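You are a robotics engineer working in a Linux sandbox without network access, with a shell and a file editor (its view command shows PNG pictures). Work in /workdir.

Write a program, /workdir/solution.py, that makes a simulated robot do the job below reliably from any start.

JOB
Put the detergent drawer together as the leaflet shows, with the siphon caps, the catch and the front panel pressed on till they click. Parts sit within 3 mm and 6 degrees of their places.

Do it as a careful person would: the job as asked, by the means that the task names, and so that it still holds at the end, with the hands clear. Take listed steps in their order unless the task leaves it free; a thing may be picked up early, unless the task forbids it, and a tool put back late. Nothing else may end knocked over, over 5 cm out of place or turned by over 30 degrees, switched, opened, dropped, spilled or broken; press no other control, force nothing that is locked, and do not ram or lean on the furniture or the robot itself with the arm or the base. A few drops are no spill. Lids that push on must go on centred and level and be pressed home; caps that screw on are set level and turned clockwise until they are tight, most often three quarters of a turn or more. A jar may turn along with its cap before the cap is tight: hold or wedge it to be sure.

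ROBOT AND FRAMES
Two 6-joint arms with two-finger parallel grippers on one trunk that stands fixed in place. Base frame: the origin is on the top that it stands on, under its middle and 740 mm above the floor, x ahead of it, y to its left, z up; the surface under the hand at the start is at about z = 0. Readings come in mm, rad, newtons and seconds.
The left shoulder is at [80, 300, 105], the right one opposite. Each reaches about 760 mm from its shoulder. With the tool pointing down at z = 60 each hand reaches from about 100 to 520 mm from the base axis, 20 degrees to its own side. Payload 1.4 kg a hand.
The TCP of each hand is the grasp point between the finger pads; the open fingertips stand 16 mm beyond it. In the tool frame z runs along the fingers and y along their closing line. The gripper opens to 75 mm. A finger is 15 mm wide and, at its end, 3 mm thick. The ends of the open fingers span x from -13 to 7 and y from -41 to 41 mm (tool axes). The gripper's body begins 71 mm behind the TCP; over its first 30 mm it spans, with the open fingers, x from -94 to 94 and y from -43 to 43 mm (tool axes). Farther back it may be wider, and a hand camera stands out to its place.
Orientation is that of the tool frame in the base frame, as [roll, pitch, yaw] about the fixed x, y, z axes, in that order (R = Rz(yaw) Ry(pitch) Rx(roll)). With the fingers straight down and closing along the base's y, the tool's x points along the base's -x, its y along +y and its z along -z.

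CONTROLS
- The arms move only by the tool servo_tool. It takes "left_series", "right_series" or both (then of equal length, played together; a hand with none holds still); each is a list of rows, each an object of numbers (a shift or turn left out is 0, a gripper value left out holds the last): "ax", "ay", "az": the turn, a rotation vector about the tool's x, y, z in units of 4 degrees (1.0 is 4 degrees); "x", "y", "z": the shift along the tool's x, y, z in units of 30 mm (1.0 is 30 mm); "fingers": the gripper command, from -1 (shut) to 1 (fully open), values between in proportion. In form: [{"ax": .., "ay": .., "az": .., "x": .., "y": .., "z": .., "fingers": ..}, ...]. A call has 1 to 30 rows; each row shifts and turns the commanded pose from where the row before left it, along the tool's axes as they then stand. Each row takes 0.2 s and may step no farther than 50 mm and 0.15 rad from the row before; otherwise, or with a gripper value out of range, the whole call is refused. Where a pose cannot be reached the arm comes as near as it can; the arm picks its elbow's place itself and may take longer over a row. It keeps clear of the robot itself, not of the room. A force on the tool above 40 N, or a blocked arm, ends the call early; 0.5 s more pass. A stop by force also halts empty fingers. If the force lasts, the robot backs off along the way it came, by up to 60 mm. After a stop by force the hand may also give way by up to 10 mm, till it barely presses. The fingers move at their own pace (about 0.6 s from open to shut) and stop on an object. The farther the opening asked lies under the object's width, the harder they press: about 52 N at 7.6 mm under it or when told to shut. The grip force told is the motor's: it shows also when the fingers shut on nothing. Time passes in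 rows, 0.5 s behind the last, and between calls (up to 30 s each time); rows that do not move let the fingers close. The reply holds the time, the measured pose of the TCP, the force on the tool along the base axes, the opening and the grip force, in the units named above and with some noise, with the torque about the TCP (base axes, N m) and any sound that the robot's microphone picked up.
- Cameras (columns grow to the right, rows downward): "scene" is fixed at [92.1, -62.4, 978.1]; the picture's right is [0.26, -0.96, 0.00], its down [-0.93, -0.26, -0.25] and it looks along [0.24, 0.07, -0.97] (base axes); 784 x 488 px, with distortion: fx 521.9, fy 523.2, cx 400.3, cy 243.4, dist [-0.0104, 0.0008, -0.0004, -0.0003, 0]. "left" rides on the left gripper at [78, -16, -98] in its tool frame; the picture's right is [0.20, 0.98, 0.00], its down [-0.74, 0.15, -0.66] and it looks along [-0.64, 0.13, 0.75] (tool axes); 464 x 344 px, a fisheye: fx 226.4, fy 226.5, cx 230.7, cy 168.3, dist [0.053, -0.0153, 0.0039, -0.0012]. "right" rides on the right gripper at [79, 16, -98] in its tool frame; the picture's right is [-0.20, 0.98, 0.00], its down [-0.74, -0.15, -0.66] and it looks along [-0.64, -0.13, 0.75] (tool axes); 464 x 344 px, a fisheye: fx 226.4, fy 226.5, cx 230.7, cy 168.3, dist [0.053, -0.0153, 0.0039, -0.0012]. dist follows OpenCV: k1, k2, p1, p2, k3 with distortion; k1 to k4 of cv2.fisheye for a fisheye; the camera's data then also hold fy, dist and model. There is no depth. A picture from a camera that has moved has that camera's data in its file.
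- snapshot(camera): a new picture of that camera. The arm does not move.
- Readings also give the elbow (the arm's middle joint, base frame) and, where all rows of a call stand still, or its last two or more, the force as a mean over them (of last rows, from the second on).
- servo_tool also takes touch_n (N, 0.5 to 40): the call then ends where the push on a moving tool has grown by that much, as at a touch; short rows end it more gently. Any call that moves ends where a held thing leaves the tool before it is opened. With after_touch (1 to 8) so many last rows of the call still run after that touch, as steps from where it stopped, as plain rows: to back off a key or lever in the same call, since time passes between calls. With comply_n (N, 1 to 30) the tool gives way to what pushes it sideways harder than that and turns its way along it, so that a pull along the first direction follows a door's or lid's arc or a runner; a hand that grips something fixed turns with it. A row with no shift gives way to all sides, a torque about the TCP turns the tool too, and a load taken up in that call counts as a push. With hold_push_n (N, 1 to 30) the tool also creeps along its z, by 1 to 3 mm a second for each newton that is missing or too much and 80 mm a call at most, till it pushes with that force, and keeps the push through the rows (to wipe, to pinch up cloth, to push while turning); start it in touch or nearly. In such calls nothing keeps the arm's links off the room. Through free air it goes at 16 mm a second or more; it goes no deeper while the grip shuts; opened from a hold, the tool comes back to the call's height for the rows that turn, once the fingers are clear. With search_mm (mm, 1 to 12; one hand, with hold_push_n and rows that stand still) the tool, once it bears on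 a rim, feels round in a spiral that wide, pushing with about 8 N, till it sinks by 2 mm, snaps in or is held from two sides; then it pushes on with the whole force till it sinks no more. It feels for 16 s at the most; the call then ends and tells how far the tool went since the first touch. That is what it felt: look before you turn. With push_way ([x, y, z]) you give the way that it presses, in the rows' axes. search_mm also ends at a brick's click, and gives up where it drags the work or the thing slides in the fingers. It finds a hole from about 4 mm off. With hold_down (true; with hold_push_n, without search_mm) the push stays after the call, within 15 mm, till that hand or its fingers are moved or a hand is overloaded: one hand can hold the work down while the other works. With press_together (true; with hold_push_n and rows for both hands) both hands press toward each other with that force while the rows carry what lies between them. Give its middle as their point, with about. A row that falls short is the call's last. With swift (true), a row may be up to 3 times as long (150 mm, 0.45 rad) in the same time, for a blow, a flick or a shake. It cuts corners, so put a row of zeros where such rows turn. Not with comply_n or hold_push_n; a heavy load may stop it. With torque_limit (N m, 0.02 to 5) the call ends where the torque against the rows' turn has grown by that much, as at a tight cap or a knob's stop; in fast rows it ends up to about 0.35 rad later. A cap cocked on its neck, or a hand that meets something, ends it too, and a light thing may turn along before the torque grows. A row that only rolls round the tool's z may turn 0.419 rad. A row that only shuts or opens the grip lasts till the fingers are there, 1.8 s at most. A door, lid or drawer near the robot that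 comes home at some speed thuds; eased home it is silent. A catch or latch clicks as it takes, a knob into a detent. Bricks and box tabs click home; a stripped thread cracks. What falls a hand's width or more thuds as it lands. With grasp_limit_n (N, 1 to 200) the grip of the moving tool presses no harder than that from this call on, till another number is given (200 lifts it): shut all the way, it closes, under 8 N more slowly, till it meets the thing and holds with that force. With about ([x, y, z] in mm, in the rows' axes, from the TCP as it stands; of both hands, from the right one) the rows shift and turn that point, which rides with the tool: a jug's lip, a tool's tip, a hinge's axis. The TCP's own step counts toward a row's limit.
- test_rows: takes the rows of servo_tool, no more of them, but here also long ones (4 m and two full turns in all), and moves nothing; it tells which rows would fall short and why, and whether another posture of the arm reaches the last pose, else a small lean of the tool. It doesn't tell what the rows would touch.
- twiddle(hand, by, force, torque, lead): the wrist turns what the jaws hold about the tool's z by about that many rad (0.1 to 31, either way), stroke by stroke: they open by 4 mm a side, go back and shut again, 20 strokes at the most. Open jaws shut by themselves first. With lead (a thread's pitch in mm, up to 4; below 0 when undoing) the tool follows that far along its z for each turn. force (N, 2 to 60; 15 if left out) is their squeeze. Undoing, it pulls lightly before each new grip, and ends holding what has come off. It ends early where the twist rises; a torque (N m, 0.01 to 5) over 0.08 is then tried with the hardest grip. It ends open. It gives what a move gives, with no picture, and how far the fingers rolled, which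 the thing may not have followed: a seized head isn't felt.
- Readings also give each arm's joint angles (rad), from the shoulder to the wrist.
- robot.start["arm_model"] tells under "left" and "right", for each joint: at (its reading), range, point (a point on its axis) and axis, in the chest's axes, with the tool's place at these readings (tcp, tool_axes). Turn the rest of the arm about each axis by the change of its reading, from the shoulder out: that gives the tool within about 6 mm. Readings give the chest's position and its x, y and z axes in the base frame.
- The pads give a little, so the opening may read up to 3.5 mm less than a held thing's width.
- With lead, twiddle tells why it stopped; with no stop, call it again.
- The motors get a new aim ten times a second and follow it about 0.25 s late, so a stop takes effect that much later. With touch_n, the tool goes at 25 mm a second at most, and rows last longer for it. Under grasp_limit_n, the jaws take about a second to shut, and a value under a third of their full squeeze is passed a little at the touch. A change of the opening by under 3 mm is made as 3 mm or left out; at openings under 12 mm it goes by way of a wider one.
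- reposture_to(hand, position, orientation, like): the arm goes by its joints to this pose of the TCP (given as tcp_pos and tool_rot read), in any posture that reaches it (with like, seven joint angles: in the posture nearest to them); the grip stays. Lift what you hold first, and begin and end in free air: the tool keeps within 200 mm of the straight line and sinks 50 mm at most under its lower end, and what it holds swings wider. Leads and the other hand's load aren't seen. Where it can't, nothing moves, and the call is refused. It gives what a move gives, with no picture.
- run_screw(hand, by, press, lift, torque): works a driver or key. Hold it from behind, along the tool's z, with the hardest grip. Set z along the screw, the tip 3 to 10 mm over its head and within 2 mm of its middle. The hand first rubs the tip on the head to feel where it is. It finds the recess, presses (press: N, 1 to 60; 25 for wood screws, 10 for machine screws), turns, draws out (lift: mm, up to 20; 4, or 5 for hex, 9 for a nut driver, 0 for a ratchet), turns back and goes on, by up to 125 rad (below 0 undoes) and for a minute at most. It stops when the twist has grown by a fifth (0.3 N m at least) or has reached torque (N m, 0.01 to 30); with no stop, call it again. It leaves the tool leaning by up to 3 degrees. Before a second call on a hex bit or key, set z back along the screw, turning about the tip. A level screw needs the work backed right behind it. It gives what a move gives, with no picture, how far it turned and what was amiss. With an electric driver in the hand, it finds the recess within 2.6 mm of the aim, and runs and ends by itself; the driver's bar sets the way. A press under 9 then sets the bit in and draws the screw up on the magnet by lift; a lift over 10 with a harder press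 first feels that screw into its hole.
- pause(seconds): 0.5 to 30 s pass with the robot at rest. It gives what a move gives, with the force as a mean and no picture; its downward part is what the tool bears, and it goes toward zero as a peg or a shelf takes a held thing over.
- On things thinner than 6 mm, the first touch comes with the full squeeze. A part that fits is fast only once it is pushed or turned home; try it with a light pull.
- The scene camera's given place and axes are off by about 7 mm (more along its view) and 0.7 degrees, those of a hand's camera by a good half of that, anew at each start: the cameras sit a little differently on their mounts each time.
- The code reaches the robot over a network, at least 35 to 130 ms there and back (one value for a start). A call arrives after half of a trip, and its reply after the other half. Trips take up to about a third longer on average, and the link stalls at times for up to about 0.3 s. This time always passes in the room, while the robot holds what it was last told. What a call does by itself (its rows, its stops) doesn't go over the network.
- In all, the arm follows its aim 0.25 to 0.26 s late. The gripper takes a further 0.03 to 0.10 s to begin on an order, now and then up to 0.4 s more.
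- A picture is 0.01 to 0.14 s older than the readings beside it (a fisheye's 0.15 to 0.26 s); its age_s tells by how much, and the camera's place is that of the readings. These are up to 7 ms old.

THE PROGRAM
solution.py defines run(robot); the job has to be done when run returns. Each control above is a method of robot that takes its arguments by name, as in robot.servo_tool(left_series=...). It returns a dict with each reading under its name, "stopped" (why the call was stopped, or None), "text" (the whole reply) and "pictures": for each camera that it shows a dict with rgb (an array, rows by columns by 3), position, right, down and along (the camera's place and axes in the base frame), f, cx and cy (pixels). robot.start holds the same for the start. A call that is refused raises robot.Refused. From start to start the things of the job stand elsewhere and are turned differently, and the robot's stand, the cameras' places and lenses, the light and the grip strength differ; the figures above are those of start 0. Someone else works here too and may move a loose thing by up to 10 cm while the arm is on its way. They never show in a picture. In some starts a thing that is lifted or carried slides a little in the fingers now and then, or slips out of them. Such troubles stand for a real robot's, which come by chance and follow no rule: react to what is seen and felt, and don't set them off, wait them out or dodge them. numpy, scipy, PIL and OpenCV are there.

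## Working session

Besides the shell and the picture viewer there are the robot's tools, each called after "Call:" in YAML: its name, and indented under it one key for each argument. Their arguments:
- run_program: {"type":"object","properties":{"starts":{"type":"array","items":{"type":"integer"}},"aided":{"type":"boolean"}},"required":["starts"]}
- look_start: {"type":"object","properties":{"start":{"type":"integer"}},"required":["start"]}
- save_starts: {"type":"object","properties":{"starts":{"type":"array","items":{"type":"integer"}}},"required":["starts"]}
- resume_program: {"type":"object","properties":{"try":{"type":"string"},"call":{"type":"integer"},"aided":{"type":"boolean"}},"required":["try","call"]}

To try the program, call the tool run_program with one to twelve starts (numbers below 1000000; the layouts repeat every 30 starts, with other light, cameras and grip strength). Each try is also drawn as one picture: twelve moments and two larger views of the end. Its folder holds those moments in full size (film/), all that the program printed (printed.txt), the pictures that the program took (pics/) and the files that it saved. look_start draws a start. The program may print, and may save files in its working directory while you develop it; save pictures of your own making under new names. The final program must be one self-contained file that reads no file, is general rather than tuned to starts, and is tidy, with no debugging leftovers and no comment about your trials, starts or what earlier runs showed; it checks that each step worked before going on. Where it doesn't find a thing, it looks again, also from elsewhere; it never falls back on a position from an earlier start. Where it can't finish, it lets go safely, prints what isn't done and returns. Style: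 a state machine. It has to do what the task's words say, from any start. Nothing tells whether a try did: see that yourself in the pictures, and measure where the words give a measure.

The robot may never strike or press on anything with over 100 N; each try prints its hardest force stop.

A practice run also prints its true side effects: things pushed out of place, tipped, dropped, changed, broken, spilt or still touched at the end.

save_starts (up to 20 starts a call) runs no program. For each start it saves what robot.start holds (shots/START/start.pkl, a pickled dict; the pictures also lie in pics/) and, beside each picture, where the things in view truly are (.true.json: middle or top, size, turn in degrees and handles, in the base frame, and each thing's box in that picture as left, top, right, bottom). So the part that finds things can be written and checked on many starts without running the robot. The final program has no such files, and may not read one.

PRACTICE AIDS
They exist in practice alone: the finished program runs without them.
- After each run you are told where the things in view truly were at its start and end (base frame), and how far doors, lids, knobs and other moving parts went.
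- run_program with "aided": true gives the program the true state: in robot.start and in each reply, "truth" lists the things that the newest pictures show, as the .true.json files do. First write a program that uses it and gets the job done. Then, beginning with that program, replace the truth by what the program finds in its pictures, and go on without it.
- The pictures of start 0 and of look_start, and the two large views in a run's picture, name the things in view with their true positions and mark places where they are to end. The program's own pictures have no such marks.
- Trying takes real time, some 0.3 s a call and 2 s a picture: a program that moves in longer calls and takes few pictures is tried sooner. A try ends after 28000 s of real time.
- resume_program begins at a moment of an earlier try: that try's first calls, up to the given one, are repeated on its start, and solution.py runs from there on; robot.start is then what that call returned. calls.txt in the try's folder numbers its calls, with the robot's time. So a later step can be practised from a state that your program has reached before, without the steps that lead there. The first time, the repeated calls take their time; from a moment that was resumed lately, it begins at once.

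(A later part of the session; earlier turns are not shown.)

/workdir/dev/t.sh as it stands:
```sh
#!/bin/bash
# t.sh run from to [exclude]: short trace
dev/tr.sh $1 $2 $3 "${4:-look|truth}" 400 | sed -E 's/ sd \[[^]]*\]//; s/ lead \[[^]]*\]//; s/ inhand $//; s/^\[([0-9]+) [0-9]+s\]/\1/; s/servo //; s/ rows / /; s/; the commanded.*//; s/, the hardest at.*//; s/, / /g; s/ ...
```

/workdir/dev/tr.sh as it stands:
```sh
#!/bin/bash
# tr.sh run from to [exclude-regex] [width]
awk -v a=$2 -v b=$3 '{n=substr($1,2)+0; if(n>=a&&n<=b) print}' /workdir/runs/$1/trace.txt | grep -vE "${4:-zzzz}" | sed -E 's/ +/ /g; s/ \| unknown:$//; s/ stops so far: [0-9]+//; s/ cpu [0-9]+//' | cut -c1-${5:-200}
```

```bash
cd /workdir; for x in "326 63 70" "327 19 23" "327 38 42" "334 60 68" "239 46 53" "334 414 418"; do set -- $x; echo "== $x"; dev/t.sh 049_start$1 $2 $3 "look|NO ROUTE" 190 | grep -v " off "; done; for s in 326 327 334 239; do grep -E "plan panel (left|right)" runs/049_start$s/trace.txt | cut -c1-120; done
```

```text
== 326 63 70
63 vs truth panel(27 -11 -0 t0/0 y46/48) bleach(30 -5 -0 t0/0 y30/-148) basket(25 -13 -0 t0/0 y-34/149)
63 straddle panel
64 l 4 [394.6 357.5 103.7] F [4.7 1.8 2.0] w 40.3 0.1 
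65 l 8 [394.4 357.6 92.7] F [1.8 0.9 2.7] w 40.3 0.0 
66 vs truth panel(27 -11 -0 t0/0 y46/48)
67 l 7 [393.4 357.5 68.3] F [1.2 0.0 3.0] w 40.3 0.1 
67 glide short by [0. 0.9 0.3]
67 sink to 0.3 got -0.0
68 vs truth panel(27 -11 -0 t0/0 y46/48)
68 grip panel
69 l 2 [393.8 357.5 68.1] F [-1.9 0.8 2.8] w 18.8 50.3 
70 l 13 [395.3 357.7 130.2] F [-1.8 -0.4 -1.1] w 12.3 0.1 stopped in row 8 (left hand): the held thing left the tool
70 recover panel
70 start_over panel
70 lose panel
== 327 19 23
19 vs truth panel(6 6 -1 t90/90 y-12/-14)
20 l 5 [355.9 155.9 34.5] F [0.8 1.1 2.4] w 30.8 0.0 
20 glide short by [0.9 0.4 0.6]
20 sink to 0.3 got -0.3
21 vs truth panel(6 6 -1 t90/90 y-11/-14)
21 grip panel
22 l 2 [356.0 155.9 34.0] F [-3.1 1.8 4.1] w 11.0 44.5 
23 l 13 [357.7 157.1 130.9] F [-1.5 0.2 -0.3] w 3.4 0.1 stopped in row 12 (left hand): the held thing left the tool
23 recover panel
23 start_over panel
23 lose panel
== 327 38 42
38 vs truth panel(5 10 2 t90/89 y-8/-10)
39 l 28 [231.7 224.6 129.7] F [3.6 -1.3 1.6] w 11.0 51.4 
40 vs truth panel(3 7 2 t89/88 y150/147) bleach(4 14 -0 t0/0 y-72/106)
40 set_down panel
41 l 7 [230.7 225.6 50.4] F [0.0 -1.6 1.5] w 11.0 51.6 
42 l 8 [229.7 225.6 43.6] F [-1.0 1.1 1.7] w 2.1 0.1 stopped in row 7 (left hand): the held thing left the tool
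42 recover panel
42 start_over panel
42 lose panel
== 334 60 68
60 l 4 [267.7 262.5 103.5] F [-0.2 1.4 2.1] w 40.0 0.1 
61 l 8 [268.6 261.7 96.4] F [0.1 1.9 3.1] w 40.0 0.1 
62 vs truth drawer(-2 10 -0 t0/0 y-96/-98) panel(-9 8 0 t0/0 y31/29)
63 l 7 [267.6 262.7 72.8] F [-0.3 0.4 2.7] w 40.0 0.0 
63 glide short by [0.9 -0.1 -0.1]
63 sink to 0.3 got 0.4
64 vs truth drawer(-2 10 -0 t0/0 y-96/-98) panel(-9 8 0 t0/0 y30/29)
64 grip panel
65 l 2 [267.7 262.5 72.5] F [0.0 0.1 4.8] w 18.9 49.5 
66 l 13 [268.4 262.4 169.2] F [-4.4 0.6 -4.5] w 18.9 49.9 
66 carry panel
67 vs truth drawer(-2 10 -0 t0/0 y-96/-98) panel(-9 9 1 t0/0 y29/28)
68 l 24 [261.0 181.9 171.5] F [-0.3 0.7 -0.6] w 12.1 0.1 stopped in row 10 (left hand): the held thing left the tool
68 recover panel
68 start_over panel
68 lose panel
== 239 46 53
46 l 8 [270.8 369.8 65.5] F [-0.7 0.7 1.8] w 21.2 0.0 
47 vs truth panel(7 4 -0 t90/90 y-165/-165)
48 l 8 [270.6 372.3 63.5] F [-0.7 -0.1 2.4] w 21.2 0.0 
49 vs truth panel(7 4 -0 t90/90 y-165/-165)
50 l 5 [270.5 372.4 45.9] F [-0.6 0.0 2.0] w 21.2 0.2 
50 glide short by [0.4 -0.6 0. ]
50 sink to 0.3 got 0.3
51 vs truth panel(7 4 -0 t90/90 y-165/-165)
51 grip panel
52 l 2 [270.3 372.1 45.5] F [-1.4 0.0 3.4] w 11.3 49.2 
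53 l 17 [272.3 374.8 114.7] F [0.0 0.4 0.7] w 2.3 0.0 stopped in row 9 (left hand): the held thing left the tool
53 recover panel
53 start_over panel
53 lose panel
== 334 414 418
414 l 6 [351.1 -172.4 39.4] F [9.4 -8.8 1.7] w 36.0 0.0
414 glide short by [-0.9 1.2 -2. ]
414 sink to 0.3 got 2.3
415 vs truth second(4 9 -0 t86/86 y-67/-158)
416 l 2 [350.7 -172.5 35.6] F [8.9 -10.0 1.1] w 36.0 0.0
416 grip second cap
417 l 2 [350.7 -172.3 35.5] F [0.4 -0.1 -0.1] w 14.9 33.7
418 l 12 [352.9 -173.9 63.4] F [2.3 -1.6 0.6] w 8.1 0.1 stopped in row 4 (left hand): the held thing left the tool
418 recover second cap
418 start_over second cap
418 lose second cap
[12 38s] plan panel left w 11 pad [72. 10. 28.] +15 +15 [359. 279.  14.] [340. 204.  20.]
[35 79s] plan panel left w 11 pad [72. 12. 28.] +45 -45 [338. 242.  14.] [416. 364.   0.]
[61 123s] plan panel left w 20 pad [  0. -10.  65.] -15 -15 [420. 360.  36.] final
[77 162s] plan panel left w 20 pad [  0. -10.  65.] -15 -15 [418. 362.  36.] final
[12 40s] plan panel left w 11 pad [72. 10. 28.] +15 +15 [292. 178.  14.] [291. 165.  20.]
[28 79s] plan panel left w 11 pad [72. 10. 28.] +15 +15 [333. 174.  14.] [282. 169.  20.]
[47 124s] plan panel left w 11 pad [72. 12. 28.] +45 -45 [303. 202.  14.] [260. 205.   0.]
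[70 170s] plan panel left w 20 pad [  0. -10.  65.] -15 -15 [258. 198.  36.] final
[12 38s] plan panel left w 11 pad [72. 10. 28.] +15 +15 [260. 218.  14.] [291. 245.  20.]
[32 77s] plan panel left w 11 pad [72. 12. 28.] +45 -45 [299. 280.  14.] [257. 284.   0.]
[57 121s] plan panel left w 20 pad [  0. -10.  65.] +0 +0 [259. 278.  36.] final
[75 168s] plan panel left w 11 pad [72. 10. 28.] +15 +15 [265. 203.  14.] [291. 245.  20.]
[97 206s] plan panel left w 11 pad [72. 12. 28.] +45 -45 [298. 282.  14.] [257. 284.   0.]
[124 254s] plan panel left w 20 pad [  0. -10.  65.] +0 +0 [258. 280.  36.] final
[20 68s] plan panel left w 11 pad [-72.  10.  28.] +15 +15 [279. 124.  14.] [349. 365.  20.]
[42 114s] plan panel left w 11 pad [72. 12. 28.] +45 -45 [340. 400.  15.] [336. 443.   0.]
[58 146s] plan panel left w 11 pad [-72.  12.  28.] +45 -45 [336. 405.  15.] [336. 483.   0.]
[83 190s] plan panel left w 20 pad [  0. -10.  65.] -15 -15 [342. 484.  36.] final
```

```bash
cd /workdir; cp dev/final_048.py solution.py; cat src/*.py | cmp - solution.py && echo clean
```

```text
clean
```

Call:
run_program:
  starts: [336,337,338,339,340,341,342,343,344,345,346,347]

```text
start 336: the program ran to its end; ended at 698 s after 375 calls; force stops 0; side effects: none; picture: runs/050_start336/film.png
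truly, at the start (base frame, mm): detergent drawer middle [330.0, 193.0, 23.0], turned -99.0 degrees; softener cup middle [543.0, -14.0, 28.0], turned -118.0 degrees; bleach cup middle [393.0, 356.0, 28.0], turned -177.0 degrees; tablet basket middle [546.0, 416.0, 28.0], turned 98.0 degrees; liquid gate middle [398.0, -110.0, 37.0], turned -90.0 degrees; siphon cap middle [272.0, 34.0, 34.0], turned -69.0 degrees; siphon cap middle [541.0, 114.0, 14.0], turned -121.0 degrees; release catch middle [384.0, 28.0, 14.0], turned -99.0 degrees; drawer front panel middle [296.0, 456.0, 36.0], turned -103.0 degrees; detergent drawer leaflet middle [710.0, 165.0, 133.0], turned -91.0 degrees
truly, at the end (base frame, mm): detergent drawer middle [335.0, 196.0, 23.0], turned -98.0 degrees; softener cup middle [269.0, 169.0, 32.0], turned -98.0 degrees; bleach cup middle [356.0, 157.0, 32.0], turned 82.0 degrees; tablet basket middle [263.0, 235.0, 32.0], turned -98.0 degrees; liquid gate middle [403.0, 216.0, 35.0], turned -98.0 degrees; siphon cap middle [356.0, 157.0, 43.0], turned -52.0 degrees; siphon cap middle [269.0, 169.0, 43.0], turned -141.0 degrees; release catch middle [421.0, 147.0, 48.0], turned -98.0 degrees; drawer front panel middle [210.0, 213.0, 36.0], turned -98.0 degrees

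start 337: the program ran to its end; ended at 699 s after 401 calls; force stops 0; side effects: none; picture: runs/050_start337/film.png
truly, at the start (base frame, mm): detergent drawer middle [338.0, 124.0, 23.0], turned -115.0 degrees; softener cup middle [529.0, -113.0, 28.0], turned -17.0 degrees; bleach cup middle [483.0, 324.0, 28.0], turned 125.0 degrees; tablet basket middle [388.0, 293.0, 28.0], turned -85.0 degrees; liquid gate middle [398.0, -210.0, 37.0], turned -90.0 degrees; siphon cap middle [333.0, -92.0, 34.0], turned -82.0 degrees; siphon cap middle [457.0, -117.0, 34.0], turned -82.0 degrees; release catch middle [402.0, -60.0, 10.0], turned -46.0 degrees; drawer front panel middle [219.0, 373.0, 15.0], turned -30.0 degrees; detergent drawer leaflet middle [689.0, 29.0, 133.0], turned -89.0 degrees
truly, at the end (base frame, mm): detergent drawer middle [344.0, 122.0, 23.0], turned -116.0 degrees; softener cup middle [273.0, 116.0, 32.0], turned 64.0 degrees; bleach cup middle [352.0, 78.0, 32.0], turned 64.0 degrees; tablet basket middle [288.0, 182.0, 32.0], turned 64.0 degrees; liquid gate middle [416.0, 120.0, 35.0], turned -116.0 degrees; siphon cap middle [273.0, 116.0, 43.0], turned -66.0 degrees; siphon cap middle [352.0, 78.0, 43.0], turned 154.0 degrees; release catch middle [411.0, 49.0, 48.0], turned -116.0 degrees; drawer front panel middle [231.0, 177.0, 36.0], turned -116.0 degrees

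start 338: the program ran to its end; ended at 673 s after 356 calls; force stops 0; side effects: none; picture: runs/050_start338/film.png
truly, at the start (base frame, mm): detergent drawer middle [357.0, -302.0, 23.0], turned -101.0 degrees; softener cup middle [140.0, -440.0, 28.0], turned 176.0 degrees; bleach cup middle [347.0, -146.0, 28.0], turned -99.0 degrees; tablet basket middle [546.0, -98.0, 28.0], turned -49.0 degrees; liquid gate middle [398.0, -610.0, 37.0], turned -90.0 degrees; siphon cap middle [201.0, -534.0, 14.0], turned -88.0 degrees; siphon cap middle [473.0, -448.0, 34.0], turned -80.0 degrees; drawer front panel middle [197.0, -90.0, 15.0], turned 135.0 degrees
truly, at the end (base frame, mm): detergent drawer middle [365.0, -306.0, 23.0], turned -102.0 degrees; softener cup middle [298.0, -329.0, 32.0], turned -102.0 degrees; bleach cup middle [384.0, -347.0, 32.0], turned -102.0 degrees; tablet basket middle [297.0, -261.0, 32.0], turned -102.0 degrees; liquid gate middle [434.0, -290.0, 35.0], turned 78.0 degrees; siphon cap middle [298.0, -329.0, 43.0], turned 97.0 degrees; siphon cap middle [384.0, -347.0, 43.0], turned 153.0 degrees; release catch middle [448.0, -360.0, 48.0], turned -102.0 degrees; drawer front panel middle [242.0, -280.0, 36.0], turned -102.0 degrees

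start 339: the program ran to its end; ended at 620 s after 339 calls; force stops 0; side effects: none; picture: runs/050_start339/film.png
truly, at the start (base frame, mm): detergent drawer middle [315.0, -23.0, 23.0], turned -91.0 degrees; softener cup middle [516.0, 41.0, 28.0], turned -145.0 degrees; bleach cup middle [373.0, 253.0, 28.0], turned -85.0 degrees; tablet basket middle [149.0, 182.0, 28.0], turned -45.0 degrees; liquid gate middle [398.0, -310.0, 37.0], turned -90.0 degrees; siphon cap middle [194.0, -182.0, 34.0], turned -96.0 degrees; siphon cap middle [352.0, -228.0, 34.0], turned -67.0 degrees; release catch middle [263.0, -130.0, 14.0], turned -70.0 degrees; drawer front panel middle [362.0, 145.0, 15.0], turned 170.0 degrees; detergent drawer leaflet middle [707.0, 22.0, 133.0], turned -90.0 degrees
truly, at the end (base frame, mm): detergent drawer middle [320.0, -27.0, 23.0], turned -92.0 degrees; softener cup middle [258.0, -62.0, 32.0], turned -92.0 degrees; bleach cup middle [345.0, -64.0, 32.0], turned -92.0 degrees; tablet basket middle [245.0, 4.0, 32.0], turned -91.0 degrees; liquid gate middle [386.0, 0.0, 35.0], turned 89.0 degrees; siphon cap middle [258.0, -62.0, 43.0], turned -82.0 degrees; siphon cap middle [345.0, -64.0, 43.0], turned -54.0 degrees; release catch middle [411.0, -67.0, 48.0], turned -91.0 degrees; drawer front panel middle [195.0, -24.0, 36.0], turned -92.0 degrees

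start 340: the program ran to its end; ended at 794 s after 438 calls; force stops 0; side effects: none; picture: runs/050_start340/film.png
truly, at the start (base frame, mm): detergent drawer middle [266.0, 41.0, 23.0], turned -83.0 degrees; softener cup middle [329.0, -123.0, 28.0], turned 47.0 degrees; bleach cup middle [496.0, 89.0, 28.0], turned -63.0 degrees; tablet basket middle [434.0, 263.0, 28.0], turned 104.0 degrees; liquid gate middle [398.0, -310.0, 37.0], turned -90.0 degrees; siphon cap middle [217.0, -228.0, 34.0], turned -112.0 degrees; siphon cap middle [438.0, -221.0, 14.0], turned -134.0 degrees; release catch middle [452.0, -52.0, 10.0], turned 35.0 degrees; drawer front panel middle [298.0, 280.0, 36.0], turned -67.0 degrees; detergent drawer leaflet middle [669.0, -64.0, 133.0], turned -85.0 degrees
truly, at the end (base frame, mm): detergent drawer middle [269.0, 36.0, 23.0], turned -82.0 degrees; softener cup middle [213.0, -7.0, 32.0], turned 98.0 degrees; bleach cup middle [299.0, 4.0, 32.0], turned -82.0 degrees; tablet basket middle [189.0, 55.0, 32.0], turned 98.0 degrees; liquid gate middle [330.0, 75.0, 35.0], turned 98.0 degrees; siphon cap middle [299.0, 4.0, 43.0], turned 56.0 degrees; siphon cap middle [213.0, -7.0, 43.0], turned 155.0 degrees; release catch middle [365.0, 12.0, 48.0], turned -83.0 degrees; drawer front panel middle [144.0, 20.0, 36.0], turned -82.0 degrees

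start 341: the program ran to its end; ended at 616 s after 333 calls; force stops 0; side effects: none; picture: runs/050_start341/film.png
truly, at the start (base frame, mm): detergent drawer middle [362.0, 6.0, 23.0], turned -88.0 degrees; softener cup middle [535.0, -203.0, 28.0], turned 155.0 degrees; bleach cup middle [509.0, 238.0, 28.0], turned -153.0 degrees; tablet basket middle [416.0, 146.0, 28.0], turned -27.0 degrees; liquid gate middle [398.0, -310.0, 37.0], turned -90.0 degrees; siphon cap middle [315.0, -287.0, 34.0], turned -127.0 degrees; siphon cap middle [487.0, -109.0, 34.0], turned -95.0 degrees; release catch middle [432.0, -162.0, 14.0], turned -83.0 degrees; drawer front panel middle [266.0, 251.0, 15.0], turned 64.0 degrees; detergent drawer leaflet middle [700.0, 22.0, 133.0], turned -89.0 degrees
truly, at the end (base frame, mm): detergent drawer middle [369.0, 0.0, 23.0], turned -89.0 degrees; softener cup middle [308.0, -37.0, 32.0], turned 91.0 degrees; bleach cup middle [397.0, -36.0, 32.0], turned -89.0 degrees; tablet basket middle [293.0, 28.0, 32.0], turned -89.0 degrees; liquid gate middle [434.0, 32.0, 35.0], turned -88.0 degrees; siphon cap middle [308.0, -37.0, 43.0], turned -94.0 degrees; siphon cap middle [397.0, -36.0, 43.0], turned 151.0 degrees; release catch middle [462.0, -34.0, 48.0], turned -89.0 degrees; drawer front panel middle [244.0, -3.0, 36.0], turned -89.0 degrees

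start 342: the program ran to its end; ended at 853 s after 442 calls; force stops 0; side effects: none; picture: runs/050_start342/film.png
truly, at the start (base frame, mm): detergent drawer middle [316.0, 167.0, 23.0], turned -88.0 degrees; softener cup middle [228.0, -3.0, 28.0], turned -44.0 degrees; bleach cup middle [503.0, 45.0, 28.0], turned 7.0 degrees; tablet basket middle [452.0, 392.0, 28.0], turned -100.0 degrees; liquid gate middle [398.0, -110.0, 37.0], turned -90.0 degrees; siphon cap middle [350.0, -18.0, 34.0], turned -122.0 degrees; siphon cap middle [422.0, -15.0, 14.0], turned -80.0 degrees; release catch middle [320.0, 51.0, 10.0], turned 165.0 degrees; drawer front panel middle [207.0, 377.0, 15.0], turned -42.0 degrees; detergent drawer leaflet middle [689.0, 178.0, 133.0], turned -86.0 degrees
truly, at the end (base frame, mm): detergent drawer middle [322.0, 163.0, 23.0], turned -88.0 degrees; softener cup middle [262.0, 123.0, 32.0], turned -88.0 degrees; bleach cup middle [350.0, 128.0, 32.0], turned 92.0 degrees; tablet basket middle [243.0, 188.0, 32.0], turned 92.0 degrees; liquid gate middle [385.0, 195.0, 35.0], turned -88.0 degrees; siphon cap middle [262.0, 123.0, 43.0], turned 108.0 degrees; siphon cap middle [350.0, 128.0, 43.0], turned 101.0 degrees; release catch middle [415.0, 130.0, 48.0], turned 91.0 degrees; drawer front panel middle [196.0, 157.0, 36.0], turned -88.0 degrees

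start 343: the program ran to its end; ended at 713 s after 394 calls; force stops 0; side effects: none; picture: runs/050_start343/film.png
truly, at the start (base frame, mm): detergent drawer middle [375.0, -26.0, 23.0], turned 83.0 degrees; softener cup middle [566.0, -292.0, 28.0], turned -127.0 degrees; bleach cup middle [384.0, 314.0, 28.0], turned -145.0 degrees; tablet basket middle [104.0, 98.0, 28.0], turned 94.0 degrees; liquid gate middle [398.0, -310.0, 37.0], turned -90.0 degrees; siphon cap middle [172.0, -248.0, 14.0], turned -101.0 degrees; siphon cap middle [489.0, -183.0, 34.0], turned -125.0 degrees; release catch middle [411.0, -154.0, 10.0], turned 55.0 degrees; drawer front panel middle [304.0, 112.0, 15.0], turned -5.0 degrees; detergent drawer leaflet middle [670.0, 112.0, 133.0], turned -86.0 degrees
truly, at the end (base frame, mm): detergent drawer middle [368.0, -24.0, 23.0], turned 85.0 degrees; softener cup middle [432.0, 7.0, 32.0], turned -95.0 degrees; bleach cup middle [344.0, 15.0, 32.0], turned -95.0 degrees; tablet basket middle [441.0, -60.0, 32.0], turned 85.0 degrees; liquid gate middle [300.0, -47.0, 35.0], turned 84.0 degrees; siphon cap middle [432.0, 7.0, 43.0], turned -155.0 degrees; siphon cap middle [344.0, 15.0, 43.0], turned -100.0 degrees; release catch middle [279.0, 21.0, 48.0], turned 85.0 degrees; drawer front panel middle [493.0, -34.0, 36.0], turned 85.0 degrees

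start 344: the program ran to its end; ended at 743 s after 369 calls; force stops 0; side effects: none; picture: runs/050_start344/film.png
truly, at the start (base frame, mm): detergent drawer middle [392.0, 6.0, 23.0], turned -79.0 degrees; softener cup middle [172.0, -202.0, 28.0], turned 9.0 degrees; bleach cup middle [559.0, 273.0, 28.0], turned 63.0 degrees; tablet basket middle [381.0, 256.0, 28.0], turned -45.0 degrees; liquid gate middle [398.0, -310.0, 37.0], turned -90.0 degrees; siphon cap middle [271.0, -220.0, 34.0], turned -105.0 degrees; siphon cap middle [523.0, -171.0, 14.0], turned 3.0 degrees; release catch middle [369.0, -124.0, 10.0], turned -30.0 degrees; drawer front panel middle [196.0, 237.0, 36.0], turned -99.0 degrees; detergent drawer leaflet middle [690.0, 3.0, 133.0], turned -89.0 degrees
truly, at the end (base frame, mm): detergent drawer middle [397.0, 12.0, 23.0], turned -78.0 degrees; softener cup middle [344.0, -36.0, 32.0], turned -78.0 degrees; bleach cup middle [431.0, -18.0, 32.0], turned 102.0 degrees; tablet basket middle [316.0, 24.0, 32.0], turned 102.0 degrees; liquid gate middle [455.0, 54.0, 35.0], turned -78.0 degrees; siphon cap middle [431.0, -18.0, 43.0], turned -79.0 degrees; siphon cap middle [344.0, -36.0, 43.0], turned -58.0 degrees; release catch middle [494.0, -5.0, 48.0], turned -78.0 degrees; drawer front panel middle [274.0, -14.0, 36.0], turned -78.0 degrees

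start 345: the program ran to its end; ended at 748 s after 412 calls; force stops 0; side effects: none; picture: runs/050_start345/film.png
truly, at the start (base frame, mm): detergent drawer middle [315.0, 155.0, 23.0], turned -97.0 degrees; softener cup middle [496.0, -23.0, 28.0], turned -2.0 degrees; bleach cup middle [497.0, 451.0, 28.0], turned -88.0 degrees; tablet basket middle [355.0, 288.0, 28.0], turned -93.0 degrees; liquid gate middle [398.0, -160.0, 37.0], turned -90.0 degrees; siphon cap middle [341.0, -147.0, 34.0], turned -86.0 degrees; siphon cap middle [416.0, -34.0, 14.0], turned 149.0 degrees; release catch middle [487.0, 168.0, 10.0], turned 64.0 degrees; drawer front panel middle [315.0, 368.0, 15.0], turned 170.0 degrees; detergent drawer leaflet middle [677.0, 172.0, 133.0], turned -97.0 degrees
truly, at the end (base frame, mm): detergent drawer middle [318.0, 157.0, 23.0], turned -97.0 degrees; softener cup middle [252.0, 129.0, 32.0], turned 83.0 degrees; bleach cup middle [340.0, 118.0, 32.0], turned 83.0 degrees; tablet basket middle [245.0, 195.0, 32.0], turned 83.0 degrees; liquid gate middle [386.0, 177.0, 35.0], turned -97.0 degrees; siphon cap middle [252.0, 129.0, 43.0], turned -47.0 degrees; siphon cap middle [340.0, 118.0, 43.0], turned -54.0 degrees; release catch middle [405.0, 109.0, 48.0], turned 83.0 degrees; drawer front panel middle [193.0, 172.0, 36.0], turned -97.0 degrees

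start 346: the program ran to its end; ended at 846 s after 491 calls; force stops 0; side effects: none; picture: runs/050_start346/film.png
truly, at the start (base frame, mm): detergent drawer middle [360.0, 192.0, 23.0], turned -94.0 degrees; softener cup middle [504.0, -45.0, 28.0], turned 70.0 degrees; bleach cup middle [399.0, 514.0, 28.0], turned -162.0 degrees; tablet basket middle [418.0, 390.0, 28.0], turned -91.0 degrees; liquid gate middle [348.0, -110.0, 37.0], turned -90.0 degrees; siphon cap middle [286.0, -73.0, 14.0], turned -39.0 degrees; siphon cap middle [477.0, 24.0, 34.0], turned -102.0 degrees; release catch middle [408.0, -6.0, 10.0], turned 112.0 degrees; drawer front panel middle [238.0, 435.0, 15.0], turned 74.0 degrees; detergent drawer leaflet middle [621.0, 253.0, 133.0], turned -90.0 degrees
truly, at the end (base frame, mm): detergent drawer middle [368.0, 193.0, 23.0], turned -93.0 degrees; softener cup middle [305.0, 160.0, 32.0], turned 87.0 degrees; bleach cup middle [392.0, 156.0, 32.0], turned 87.0 degrees; tablet basket middle [292.0, 226.0, 32.0], turned 87.0 degrees; liquid gate middle [434.0, 219.0, 35.0], turned -93.0 degrees; siphon cap middle [305.0, 160.0, 43.0], turned -29.0 degrees; siphon cap middle [392.0, 156.0, 43.0], turned -93.0 degrees; release catch middle [457.0, 152.0, 48.0], turned 87.0 degrees; drawer front panel middle [242.0, 200.0, 36.0], turned -93.0 degrees

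start 347: the program ran to its end; ended at 632 s after 349 calls; force stops 0; side effects: none; picture: runs/050_start347/film.png
truly, at the start (base frame, mm): detergent drawer middle [227.0, 69.0, 23.0], turned -115.0 degrees; softener cup middle [217.0, -124.0, 28.0], turned 18.0 degrees; bleach cup middle [453.0, 237.0, 28.0], turned -106.0 degrees; tablet basket middle [358.0, 301.0, 28.0], turned -81.0 degrees; liquid gate middle [298.0, -260.0, 37.0], turned -90.0 degrees; siphon cap middle [109.0, -98.0, 14.0], turned 104.0 degrees; siphon cap middle [333.0, -146.0, 34.0], turned -79.0 degrees; release catch middle [284.0, -102.0, 14.0], turned -94.0 degrees; drawer front panel middle [222.0, 325.0, 36.0], turned -98.0 degrees; detergent drawer leaflet middle [534.0, -86.0, 133.0], turned -96.0 degrees
truly, at the end (base frame, mm): detergent drawer middle [232.0, 64.0, 23.0], turned -114.0 degrees; softener cup middle [161.0, 56.0, 32.0], turned 66.0 degrees; bleach cup middle [241.0, 20.0, 32.0], turned 66.0 degrees; tablet basket middle [174.0, 122.0, 32.0], turned -114.0 degrees; liquid gate middle [304.0, 65.0, 35.0], turned -114.0 degrees; siphon cap middle [161.0, 56.0, 43.0], turned -156.0 degrees; siphon cap middle [241.0, 20.0, 43.0], turned -58.0 degrees; release catch middle [301.0, -7.0, 48.0], turned 66.0 degrees; drawer front panel middle [118.0, 116.0, 36.0], turned -115.0 degrees
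```

Call:
run_program:
  starts: [348,349,350,351,352,353]

```text
start 348: the program ran to its end; ended at 613 s after 354 calls; force stops 0; side effects: none; picture: runs/051_start348/film.png
truly, at the start (base frame, mm): detergent drawer middle [357.0, -29.0, 23.0], turned 85.0 degrees; softener cup middle [259.0, -187.0, 28.0], turned 93.0 degrees; bleach cup middle [397.0, 202.0, 28.0], turned -66.0 degrees; tablet basket middle [428.0, 321.0, 28.0], turned 84.0 degrees; liquid gate middle [398.0, -310.0, 37.0], turned -90.0 degrees; siphon cap middle [203.0, -297.0, 34.0], turned -90.0 degrees; siphon cap middle [339.0, -173.0, 34.0], turned -107.0 degrees; release catch middle [414.0, -139.0, 14.0], turned -103.0 degrees; drawer front panel middle [200.0, 181.0, 15.0], turned 110.0 degrees; detergent drawer leaflet middle [714.0, 128.0, 133.0], turned -90.0 degrees
truly, at the end (base frame, mm): detergent drawer middle [354.0, -24.0, 23.0], turned 86.0 degrees; softener cup middle [417.0, 9.0, 32.0], turned 86.0 degrees; bleach cup middle [329.0, 15.0, 32.0], turned -94.0 degrees; tablet basket middle [429.0, -59.0, 32.0], turned 86.0 degrees; liquid gate middle [287.0, -49.0, 35.0], turned 86.0 degrees; siphon cap middle [417.0, 9.0, 43.0], turned 151.0 degrees; siphon cap middle [329.0, 15.0, 43.0], turned -95.0 degrees; release catch middle [264.0, 19.0, 48.0], turned -94.0 degrees; drawer front panel middle [479.0, -32.0, 36.0], turned 86.0 degrees

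start 349: the program ran to its end; ended at 634 s after 338 calls; force stops 0; side effects: none; picture: runs/051_start349/film.png
truly, at the start (base frame, mm): detergent drawer middle [361.0, 28.0, 23.0], turned -101.0 degrees; softener cup middle [221.0, -270.0, 28.0], turned -147.0 degrees; bleach cup middle [524.0, 202.0, 28.0], turned -137.0 degrees; tablet basket middle [372.0, 207.0, 28.0], turned -60.0 degrees; liquid gate middle [398.0, -310.0, 37.0], turned -90.0 degrees; siphon cap middle [162.0, -173.0, 34.0], turned -97.0 degrees; siphon cap middle [463.0, -230.0, 14.0], turned 94.0 degrees; release catch middle [333.0, -152.0, 14.0], turned -123.0 degrees; drawer front panel middle [219.0, 224.0, 36.0], turned -77.0 degrees; detergent drawer leaflet middle [702.0, 2.0, 133.0], turned -91.0 degrees
truly, at the end (base frame, mm): detergent drawer middle [369.0, 24.0, 23.0], turned -101.0 degrees; softener cup middle [301.0, 0.0, 32.0], turned 79.0 degrees; bleach cup middle [388.0, -16.0, 32.0], turned -101.0 degrees; tablet basket middle [300.0, 68.0, 32.0], turned -101.0 degrees; liquid gate middle [439.0, 41.0, 35.0], turned 79.0 degrees; siphon cap middle [388.0, -16.0, 43.0], turned 74.0 degrees; siphon cap middle [301.0, 0.0, 43.0], turned 76.0 degrees; release catch middle [452.0, -29.0, 48.0], turned -102.0 degrees; drawer front panel middle [246.0, 48.0, 36.0], turned -101.0 degrees

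start 350: the program ran to its end; ended at 293 s after 170 calls; force stops 0; side effects: none; picture: runs/051_start350/film.png
truly, at the start (base frame, mm): detergent drawer middle [328.0, 93.0, 23.0], turned -66.0 degrees; softener cup middle [579.0, -204.0, 28.0], turned 14.0 degrees; bleach cup middle [523.0, 253.0, 28.0], turned 37.0 degrees; tablet basket middle [411.0, 438.0, 28.0], turned 103.0 degrees; liquid gate middle [398.0, -210.0, 37.0], turned -90.0 degrees; siphon cap middle [295.0, -172.0, 34.0], turned -119.0 degrees; siphon cap middle [343.0, -74.0, 34.0], turned -85.0 degrees; release catch middle [508.0, -14.0, 10.0], turned -152.0 degrees; drawer front panel middle [346.0, 279.0, 15.0], turned 3.0 degrees; detergent drawer leaflet middle [695.0, 182.0, 133.0], turned -96.0 degrees
truly, at the end (base frame, mm): detergent drawer middle [328.0, 96.0, 23.0], turned -66.0 degrees; softener cup middle [579.0, -204.0, 28.0], turned 14.0 degrees; bleach cup middle [523.0, 253.0, 28.0], turned 37.0 degrees; tablet basket middle [411.0, 438.0, 28.0], turned 103.0 degrees; liquid gate middle [398.0, -210.0, 37.0], turned -90.0 degrees; siphon cap middle [295.0, -172.0, 34.0], turned -119.0 degrees; siphon cap middle [343.0, -74.0, 34.0], turned -85.0 degrees; release catch middle [175.0, 203.0, 10.0], turned 31.0 degrees; drawer front panel middle [213.0, 45.0, 36.0], turned -66.0 degrees
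halted: right arm: it fell short
halted: right arm: it fell short
halted: right arm: it fell short
halted: right arm: it fell short
halted: right arm: it fell short
halted: right arm: it fell short
halted: right arm: it fell short
halted: right arm: it fell short
halted: right arm: it fell short
halted: right arm: it fell short
halted: right arm: it fell short
halted: right arm: it fell short
halted: right arm: it fell short
halted: right arm: it fell short
halted: right arm: it fell short
halted: right arm: it fell short
halted: right arm: it fell short
halted: right arm: it fell short
halted: right arm: it fell short
halted: right arm: it fell short
halted: right arm: it fell short
halted: right arm: it fell short
halted: right arm: it fell short
halted: right arm: it fell short
halted: right arm: it fell short
halted: right arm: it fell short
halted: right arm: it fell short
halted: right arm: it fell short
halted: right arm: it fell short
halted: right arm: it fell short
halted: right arm: it fell short
halted: right arm: it fell short
halted: right arm: it fell short
halted: right arm: it fell short
halted: right arm: it fell short
halted: right arm: it fell short
halted: right arm: it fell short
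halted: right arm: it fell short
halted: right arm: it fell short
halted: right arm: it fell short
not done: gate
not done: basket
not done: bleach cup
not done: softener cup
not done: first cap
not done: second cap
not done: catch

start 351: the program ran to its end; ended at 729 s after 401 calls; force stops 0; side effects: none; picture: runs/051_start351/film.png
truly, at the start (base frame, mm): detergent drawer middle [326.0, -11.0, 23.0], turned -94.0 degrees; softener cup middle [183.0, -337.0, 28.0], turned 96.0 degrees; bleach cup middle [552.0, -164.0, 28.0], turned -77.0 degrees; tablet basket middle [511.0, 28.0, 28.0], turned -163.0 degrees; liquid gate middle [398.0, -310.0, 37.0], turned -90.0 degrees; siphon cap middle [302.0, -204.0, 14.0], turned 86.0 degrees; siphon cap middle [462.0, -214.0, 34.0], turned -64.0 degrees; release catch middle [355.0, -129.0, 10.0], turned -147.0 degrees; drawer front panel middle [276.0, 206.0, 15.0], turned -90.0 degrees; detergent drawer leaflet middle [710.0, 9.0, 133.0], turned -88.0 degrees
truly, at the end (base frame, mm): detergent drawer middle [328.0, -8.0, 23.0], turned -94.0 degrees; softener cup middle [264.0, -39.0, 32.0], turned -94.0 degrees; bleach cup middle [352.0, -46.0, 32.0], turned -94.0 degrees; tablet basket middle [254.0, 27.0, 32.0], turned -94.0 degrees; liquid gate middle [396.0, 17.0, 35.0], turned 86.0 degrees; siphon cap middle [352.0, -46.0, 43.0], turned -50.0 degrees; siphon cap middle [264.0, -39.0, 43.0], turned -36.0 degrees; release catch middle [417.0, -51.0, 48.0], turned -94.0 degrees; drawer front panel middle [203.0, 1.0, 36.0], turned -94.0 degrees

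start 352: the program ran to its end; ended at 692 s after 375 calls; force stops 0; side effects: none; picture: runs/051_start352/film.png
truly, at the start (base frame, mm): detergent drawer middle [298.0, 53.0, 23.0], turned -116.0 degrees; softener cup middle [218.0, -147.0, 28.0], turned -1.0 degrees; bleach cup middle [273.0, 287.0, 28.0], turned -96.0 degrees; tablet basket middle [291.0, 452.0, 28.0], turned -161.0 degrees; liquid gate middle [398.0, -260.0, 37.0], turned -90.0 degrees; siphon cap middle [326.0, -212.0, 14.0], turned -49.0 degrees; siphon cap middle [438.0, -152.0, 34.0], turned -86.0 degrees; release catch middle [303.0, -134.0, 10.0], turned 40.0 degrees; drawer front panel middle [369.0, 271.0, 36.0], turned -107.0 degrees; detergent drawer leaflet middle [605.0, 75.0, 133.0], turned -95.0 degrees
truly, at the end (base frame, mm): detergent drawer middle [300.0, 54.0, 23.0], turned -115.0 degrees; softener cup middle [229.0, 47.0, 32.0], turned 65.0 degrees; bleach cup middle [308.0, 10.0, 32.0], turned 65.0 degrees; tablet basket middle [243.0, 113.0, 32.0], turned -115.0 degrees; liquid gate middle [371.0, 54.0, 35.0], turned -115.0 degrees; siphon cap middle [229.0, 47.0, 43.0], turned 65.0 degrees; siphon cap middle [308.0, 10.0, 43.0], turned -48.0 degrees; release catch middle [368.0, -17.0, 48.0], turned 65.0 degrees; drawer front panel middle [186.0, 107.0, 36.0], turned -115.0 degrees

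start 353: the program ran to its end; ended at 673 s after 383 calls; force stops 0; side effects: none; picture: runs/051_start353/film.png
truly, at the start (base frame, mm): detergent drawer middle [347.0, 10.0, 23.0], turned -62.0 degrees; softener cup middle [547.0, -257.0, 28.0], turned 106.0 degrees; bleach cup middle [459.0, 240.0, 28.0], turned -151.0 degrees; tablet basket middle [109.0, 165.0, 28.0], turned 156.0 degrees; liquid gate middle [398.0, -310.0, 37.0], turned -90.0 degrees; siphon cap middle [231.0, -171.0, 14.0], turned 35.0 degrees; siphon cap middle [462.0, -230.0, 34.0], turned -90.0 degrees; release catch middle [470.0, -145.0, 14.0], turned -63.0 degrees; drawer front panel middle [313.0, 256.0, 36.0], turned -85.0 degrees; detergent drawer leaflet middle [633.0, 20.0, 133.0], turned -95.0 degrees
truly, at the end (base frame, mm): detergent drawer middle [349.0, 12.0, 23.0], turned -60.0 degrees; softener cup middle [313.0, -49.0, 32.0], turned -60.0 degrees; bleach cup middle [390.0, -5.0, 32.0], turned 120.0 degrees; tablet basket middle [267.0, 0.0, 32.0], turned 120.0 degrees; liquid gate middle [390.0, 70.0, 35.0], turned -60.0 degrees; siphon cap middle [390.0, -5.0, 43.0], turned -81.0 degrees; siphon cap middle [313.0, -49.0, 43.0], turned -60.0 degrees; release catch middle [447.0, 27.0, 48.0], turned -60.0 degrees; drawer front panel middle [240.0, -50.0, 36.0], turned -60.0 degrees
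halted: right arm: it fell short
halted: left arm: it fell short
```

View /workdir/runs/051_start350/film.png

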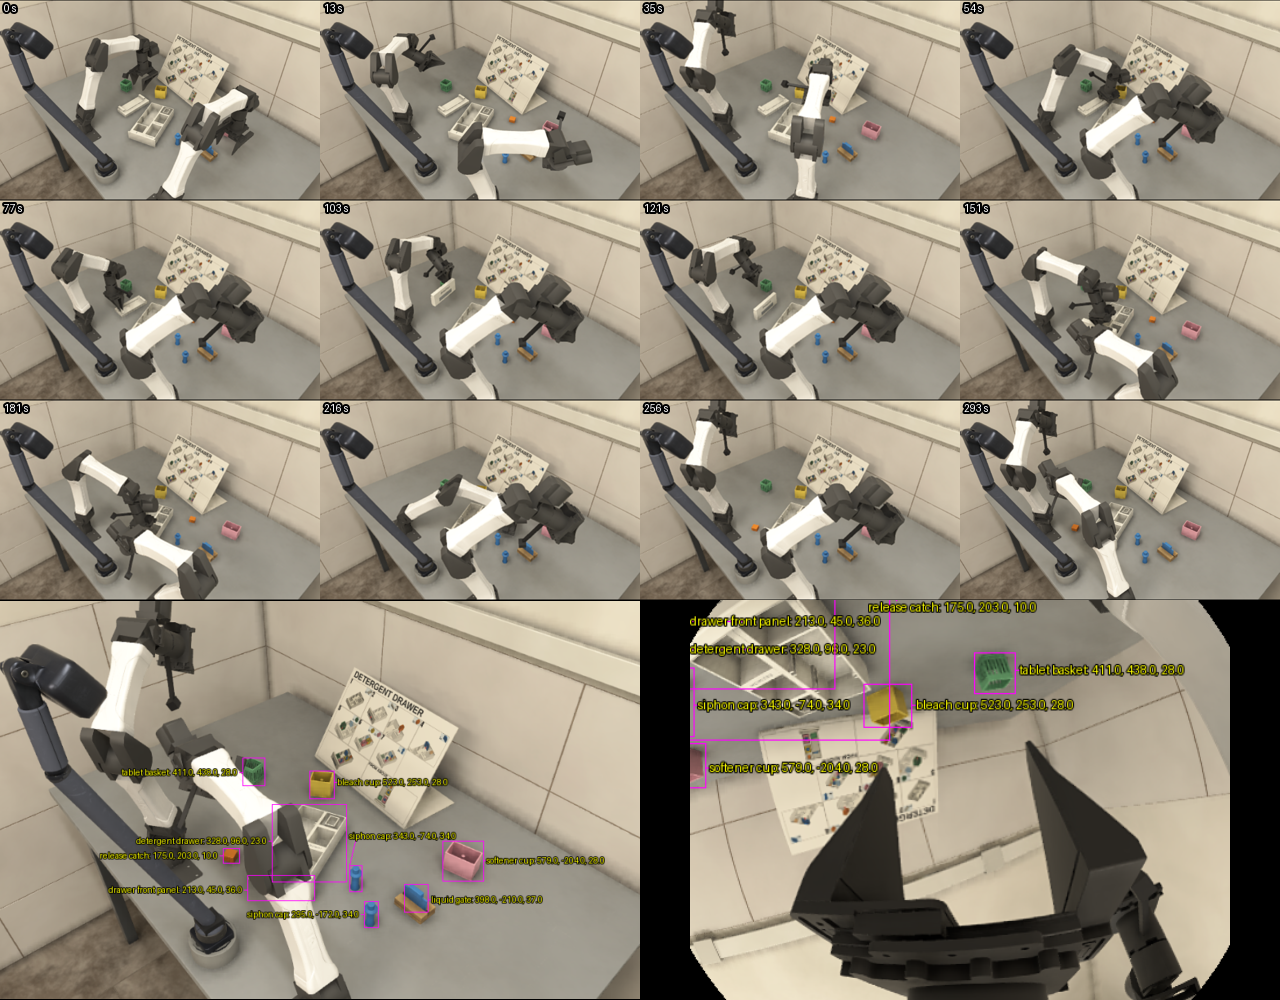

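```bash
cd /workdir; sed -n '112,170p' runs/051_start350/calls.txt | awk '{printf "%s:%s:%s ", $1,$2,substr($4,1,3)}'; echo; n=$(grep -n "^class Halted" solution.py | cut -d: -f1); sed -n "$((n-6)),$((n+215))p" solution.py
```

```text
112:215.9:ser 113:219.1:ser 114:219.2:sna 115:226.0:ser 116:227.4:ser 117:227.4:sna 118:229.7:ser 119:231.9:ser 120:231.9:sna 121:234.0:ser 122:235.2:ser 123:236.4:ser 124:239.6:ser 125:239.6:sna 126:244.3:ser 127:244.4:sna 128:250.1:ser 129:250.2:sna 130:256.1:ser 131:262.2:ser 132:263.0:ser 133:263.8:ser 134:264.6:ser 135:265.4:ser 136:266.2:ser 137:267.0:ser 138:267.8:ser 139:268.6:ser 140:269.4:ser 141:270.2:ser 142:271.0:ser 143:271.8:ser 144:272.6:ser 145:273.4:ser 146:274.1:ser 147:274.9:ser 148:275.7:ser 149:276.5:ser 150:277.3:ser 151:278.1:ser 152:278.9:ser 153:279.7:ser 154:280.5:ser 155:281.3:ser 156:282.1:ser 157:282.9:ser 158:283.7:ser 159:284.5:ser 160:285.3:ser 161:286.1:ser 162:286.9:ser 163:287.7:ser 164:288.5:ser 165:289.3:ser 166:290.1:ser 167:290.9:ser 168:291.7:ser 169:292.5:ser 170:293.2:ser 
SAG = np.array([-1.5, -2.5, 10, -2.5, -1.5, -1.5]) / 1000  # rad by which the joints rest off their aim
PLAY = np.array([7.5, 25.5, 19.5, 12.5, 12.5, 12.5]) / 1000  # rad that friction keeps them short of it
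RUN_UP = np.array([14, 16, 16, 14, 10, 12]) / 1000  # rad that take up the gears' slack
STIFFNESS = np.array([80, 80, 80, 10, 10, 10]) * 1000.0  # N mm per rad


class Halted(Exception):
    """An arm's move ended early, or has no way."""

    def __init__(self, arm, reason):
        super().__init__("%s arm: %s" % (arm.hand, reason))
        self.arm = arm


def row_between(a, b):
    step = offset(inv(a) @ b) / np.r_[[30] * 3, [4 * DEG] * 3]
    return dict(zip(("x", "y", "z", "ax", "ay", "az"), step.tolist()))


def grip_row(width):
    return {"fingers": float(np.clip(width / 37.6 - 1, -1, 1))}


class Drive:
    """Moves an arm along joint paths, leading each joint by the play that its friction gives it."""

    def __init__(self, robot, hand):
        self.robot, self.hand, self.other = robot, hand, None
        self.clicked = False
        self.read(robot.start)
        self.aim, self.aim_known = self.q.copy(), True
        self.lead, self.way, self.gain = -SAG, np.zeros(6), 1

    def read(self, reply):
        R = Rotation.from_euler("xyz", reply[self.hand + "_tool_rot"]).as_matrix()
        self.q = inverse(self.hand, pose(R, reply[self.hand + "_tcp_pos"]))
        self.posture = reply[self.hand + "_joint angles"]
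        self.width, self.squeeze = reply[self.hand + "_gripper_width"], reply[self.hand + "_finger_force"]

    def take(self, reply):
        """Takes in the reply to a move of this arm. A stop sets the aims of both arms to where they are."""
        self.clicked |= bool(re.search("^heard:.*(snap|click)", reply["text"], re.MULTILINE))
        for arm in (self, self.other):
            arm.read(reply)
            if reply["stopped"]:
                arm.aim, arm.aim_known, arm.way = arm.q, True, np.zeros(6)

    def send(self, rows):
        for i in range(0, len(rows), 30):
            reply = self.robot.servo_tool(**{self.hand + "_series": rows[i:i + 30]})
            self.take(reply)
            if reply["stopped"]:
                raise Halted(self, reply["stopped"])
            if re.search("out of reach|would meet", reply["text"]):
                self.aim, self.aim_known, self.way = self.q - SAG, False, np.zeros(6)
                raise Halted(self, "it fell short")

    def play(self, aims, width=None, still=1):
        """Takes the aim through these joint angles, each in a row of its own or in several."""
        rows, aims = [], in_range(aims)
        for before, aim in zip([self.aim, *aims], aims):
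            count, excess = int(np.abs(aim - before).max() / 0.13), 1.01
            while excess > 1:
                count = max(count + 1, int(count * excess))
                poses = forward(self.hand, np.linspace(before, aim, count + 1))
                steps = np.array([offset(inv(a) @ b) for a, b in zip(poses, poses[1:])])
                excess = max(np.linalg.norm(steps[:, :3], axis=1).max() / 45, np.linalg.norm(steps[:, 3:], axis=1).max() / 0.145)
            rows += [row_between(a, b) for a, b in zip(poses, poses[1:])]
        if width is not None:
            rows[0].update(grip_row(width))
        self.aim = aims[-1]
        self.send(rows + [{}] * still)

    def reset_aim(self):
        """In free air, makes the aim a known one again."""
        T = forward(self.hand, self.q - SAG)
        try:
            reply = self.robot.reposture_to(hand=self.hand, position=T[:3, 3].tolist(), like=self.posture,
                                            orientation=Rotation.from_matrix(T[:3, :3]).as_euler("xyz").tolist())
        except self.robot.Refused:
            return
        self.aim, self.aim_known, self.lead = inverse(self.hand, T), True, -SAG
        self.take(reply)

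    def follow(self, path, width=None, still=3):
        """Goes briskly through joint angles, taking up most of the play where a joint turns back."""
        aims, before = [], self.q
        for q in path:
            if np.abs(q - before).max() < 1e-9 and aims:
                continue
            way = np.where(np.abs(q - before) > 0.001, np.sign(q - before), self.way)
            if not aims and np.abs(q - before).max() < 0.05:
                aims.append(before + self.lead + way * PLAY * 0.8)
            self.lead = (self.lead + SAG) * np.exp(-np.linalg.norm(q - before) / 0.6) - SAG
            aims.append(q + self.lead + way * PLAY * 0.8)
            self.way, before = way, q
        self.gain = 0.8
        self.play(aims, width, still)

    def approach(self, q, run_up):
        """Eases up to these angles over a run-up for each joint, and learns by how much the aim has to lead."""
        way = np.sign(run_up)
        self.play([q - run_up + self.lead - way * PLAY] * 2
                  + [q - share * run_up + self.lead + way * PLAY for share in (1, 0.6, 0.3, 0.1, 0)])
        excess = self.lead + SAG + self.gain * (q - self.q)
        self.lead = np.clip(excess, -0.04, 0.04) - SAG
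        self.aim_known &= np.abs(excess).max() < 0.04
        self.way, self.gain = way, max(self.gain / (1 + self.gain), 0.35)

    def glide(self, path):
        """Goes on slowly through joint angles, each joint one way, turning back only those that have far to go."""
        way = np.where(np.abs(path[-1] - self.q) > 0.005, np.sign(path[-1] - self.q), self.way)
        turning = [self.q + self.lead + way * PLAY * 0.8] * bool((way != self.way).any())
        self.way = way
        self.play(turning + list(path + self.lead + way * PLAY))

    def creep(self, q):
        """Goes a little farther toward these angles, with the joints that need not turn back."""
        self.play([self.aim + np.where((q - self.q) * self.way > 0, q - self.q, 0)])

    def relax(self):
        """Stops pushing on anything."""
        self.way = np.zeros(6)
        self.play([(self.aim + self.q - SAG) / 2, self.q - SAG])

    def bending(self, point, force):
        """How far the aim has to lie ahead for this force, in the tool's axes, at this point of the tool."""
        return jacobian(self.hand, self.q).T @ np.r_[force, np.cross(point, force)] / STIFFNESS

    def fingers(self, width):
        self.send([grip_row(width), {}])


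# ---------------------------------------------------------------- what is where

STATES = 132
DRIFT = 0.005  # rad by which a joint's reading is off, beyond its steady error
LINKS = [Shape([drum(0, 36, UPPER_ARM, 36)], 50), Shape([drum(-20, 40, FOREARM[2], 36, FOREARM[0] + 8)], 50)]
MOTOR = Shape([Solid(46 * unit(grid(*[(-1, 0, 1)] * 3)))], 50)


class Belief:
    """One Kalman filter over the arms' reading errors and the poses of the cameras and the things."""

    def __init__(self):
        self.cov = np.zeros((STATES, STATES))
        self.members, self.used = [], 0

    def join(self, member, count):
        self.members.append(member)
        self.used += count
        return slice(self.used - count, self.used)

    def transform(self, rows, slopes):
        """Replaces some states by sums of all."""
        self.cov[rows] = slopes @ self.cov
        self.cov[:, rows] = self.cov @ slopes.T

    def update(self, slopes, information, pull):
        """Takes in a measurement of slopes @ state, given as its information and information times residual."""
        gain = self.cov @ slopes.T @ np.linalg.inv(np.eye(len(slopes)) + information @ slopes @ self.cov @ slopes.T)
        step = gain @ pull
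        self.cov -= gain @ information @ slopes @ self.cov
        self.cov = (self.cov + self.cov.T) / 2
        for member in self.members:
            member.correct(step[member.rows])


class Frame:
    """An uncertain pose within another frame."""

    def __init__(self, belief, parent, place, cov):
        self.belief, self.rows = belief, belief.join(self, 6)
        self.put(parent, place, cov)

    def put(self, parent, place, cov):
        self.parent, self.pose = parent, place
        self.belief.cov[self.rows] = self.belief.cov[:, self.rows] = 0
        self.loosen(cov)

    def move_to(self, parent):
        """Hands the frame over to another parent, where it is."""
        self.pose, slopes = self.within(parent) if parent else (self.world(), self.motion())
        self.parent = parent
        self.belief.transform(self.rows, slopes)

    def loosen(self, cov):
        self.belief.cov[self.rows, self.rows] += cov

    def correct(self, step):
        self.pose = self.pose @ nudge(step)

    def world(self):
        return self.parent.world() @ self.pose if self.parent else self.pose

    def motion(self):
        """How the frame moves, in its own axes, with the filter's states."""
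        slopes = adjoint(inv(self.pose)) @ self.parent.motion() if self.parent else np.zeros((6, STATES))
        slopes[:, self.rows] += np.eye(6)
        return slopes

    def within(self, other):
        """The pose in another frame, and how that moves with the states."""
        T = inv(other.world()) @ self.world()
        return T, self.motion() - adjoint(inv(T)) @ other.motion()


class Arm(Drive):
    """An arm whose true joint angles are its readings plus a steady and a drifting error."""

    def __init__(self, robot, hand, belief):
        self.belief, self.rows = belief, belief.join(self, 12)
        self.errors, self.shunned = np.zeros(12), []
        belief.cov[self.rows, self.rows] = np.diag(np.r_[[0.03] * 6, [DRIFT] * 6] ** 2)
        self.tool = Frame(belief, self, np.eye(4), spread(1.5, 0.4))
        self.camera = Frame(belief, self.tool, drawn_mount(hand), spread(4, 0.4))
        super().__init__(robot, hand)

    def take(self, reply):
        before = self.q
        super().take(reply)
        kept = np.exp(-np.linalg.norm(self.q - before) / 1.5 - 0.03)
```

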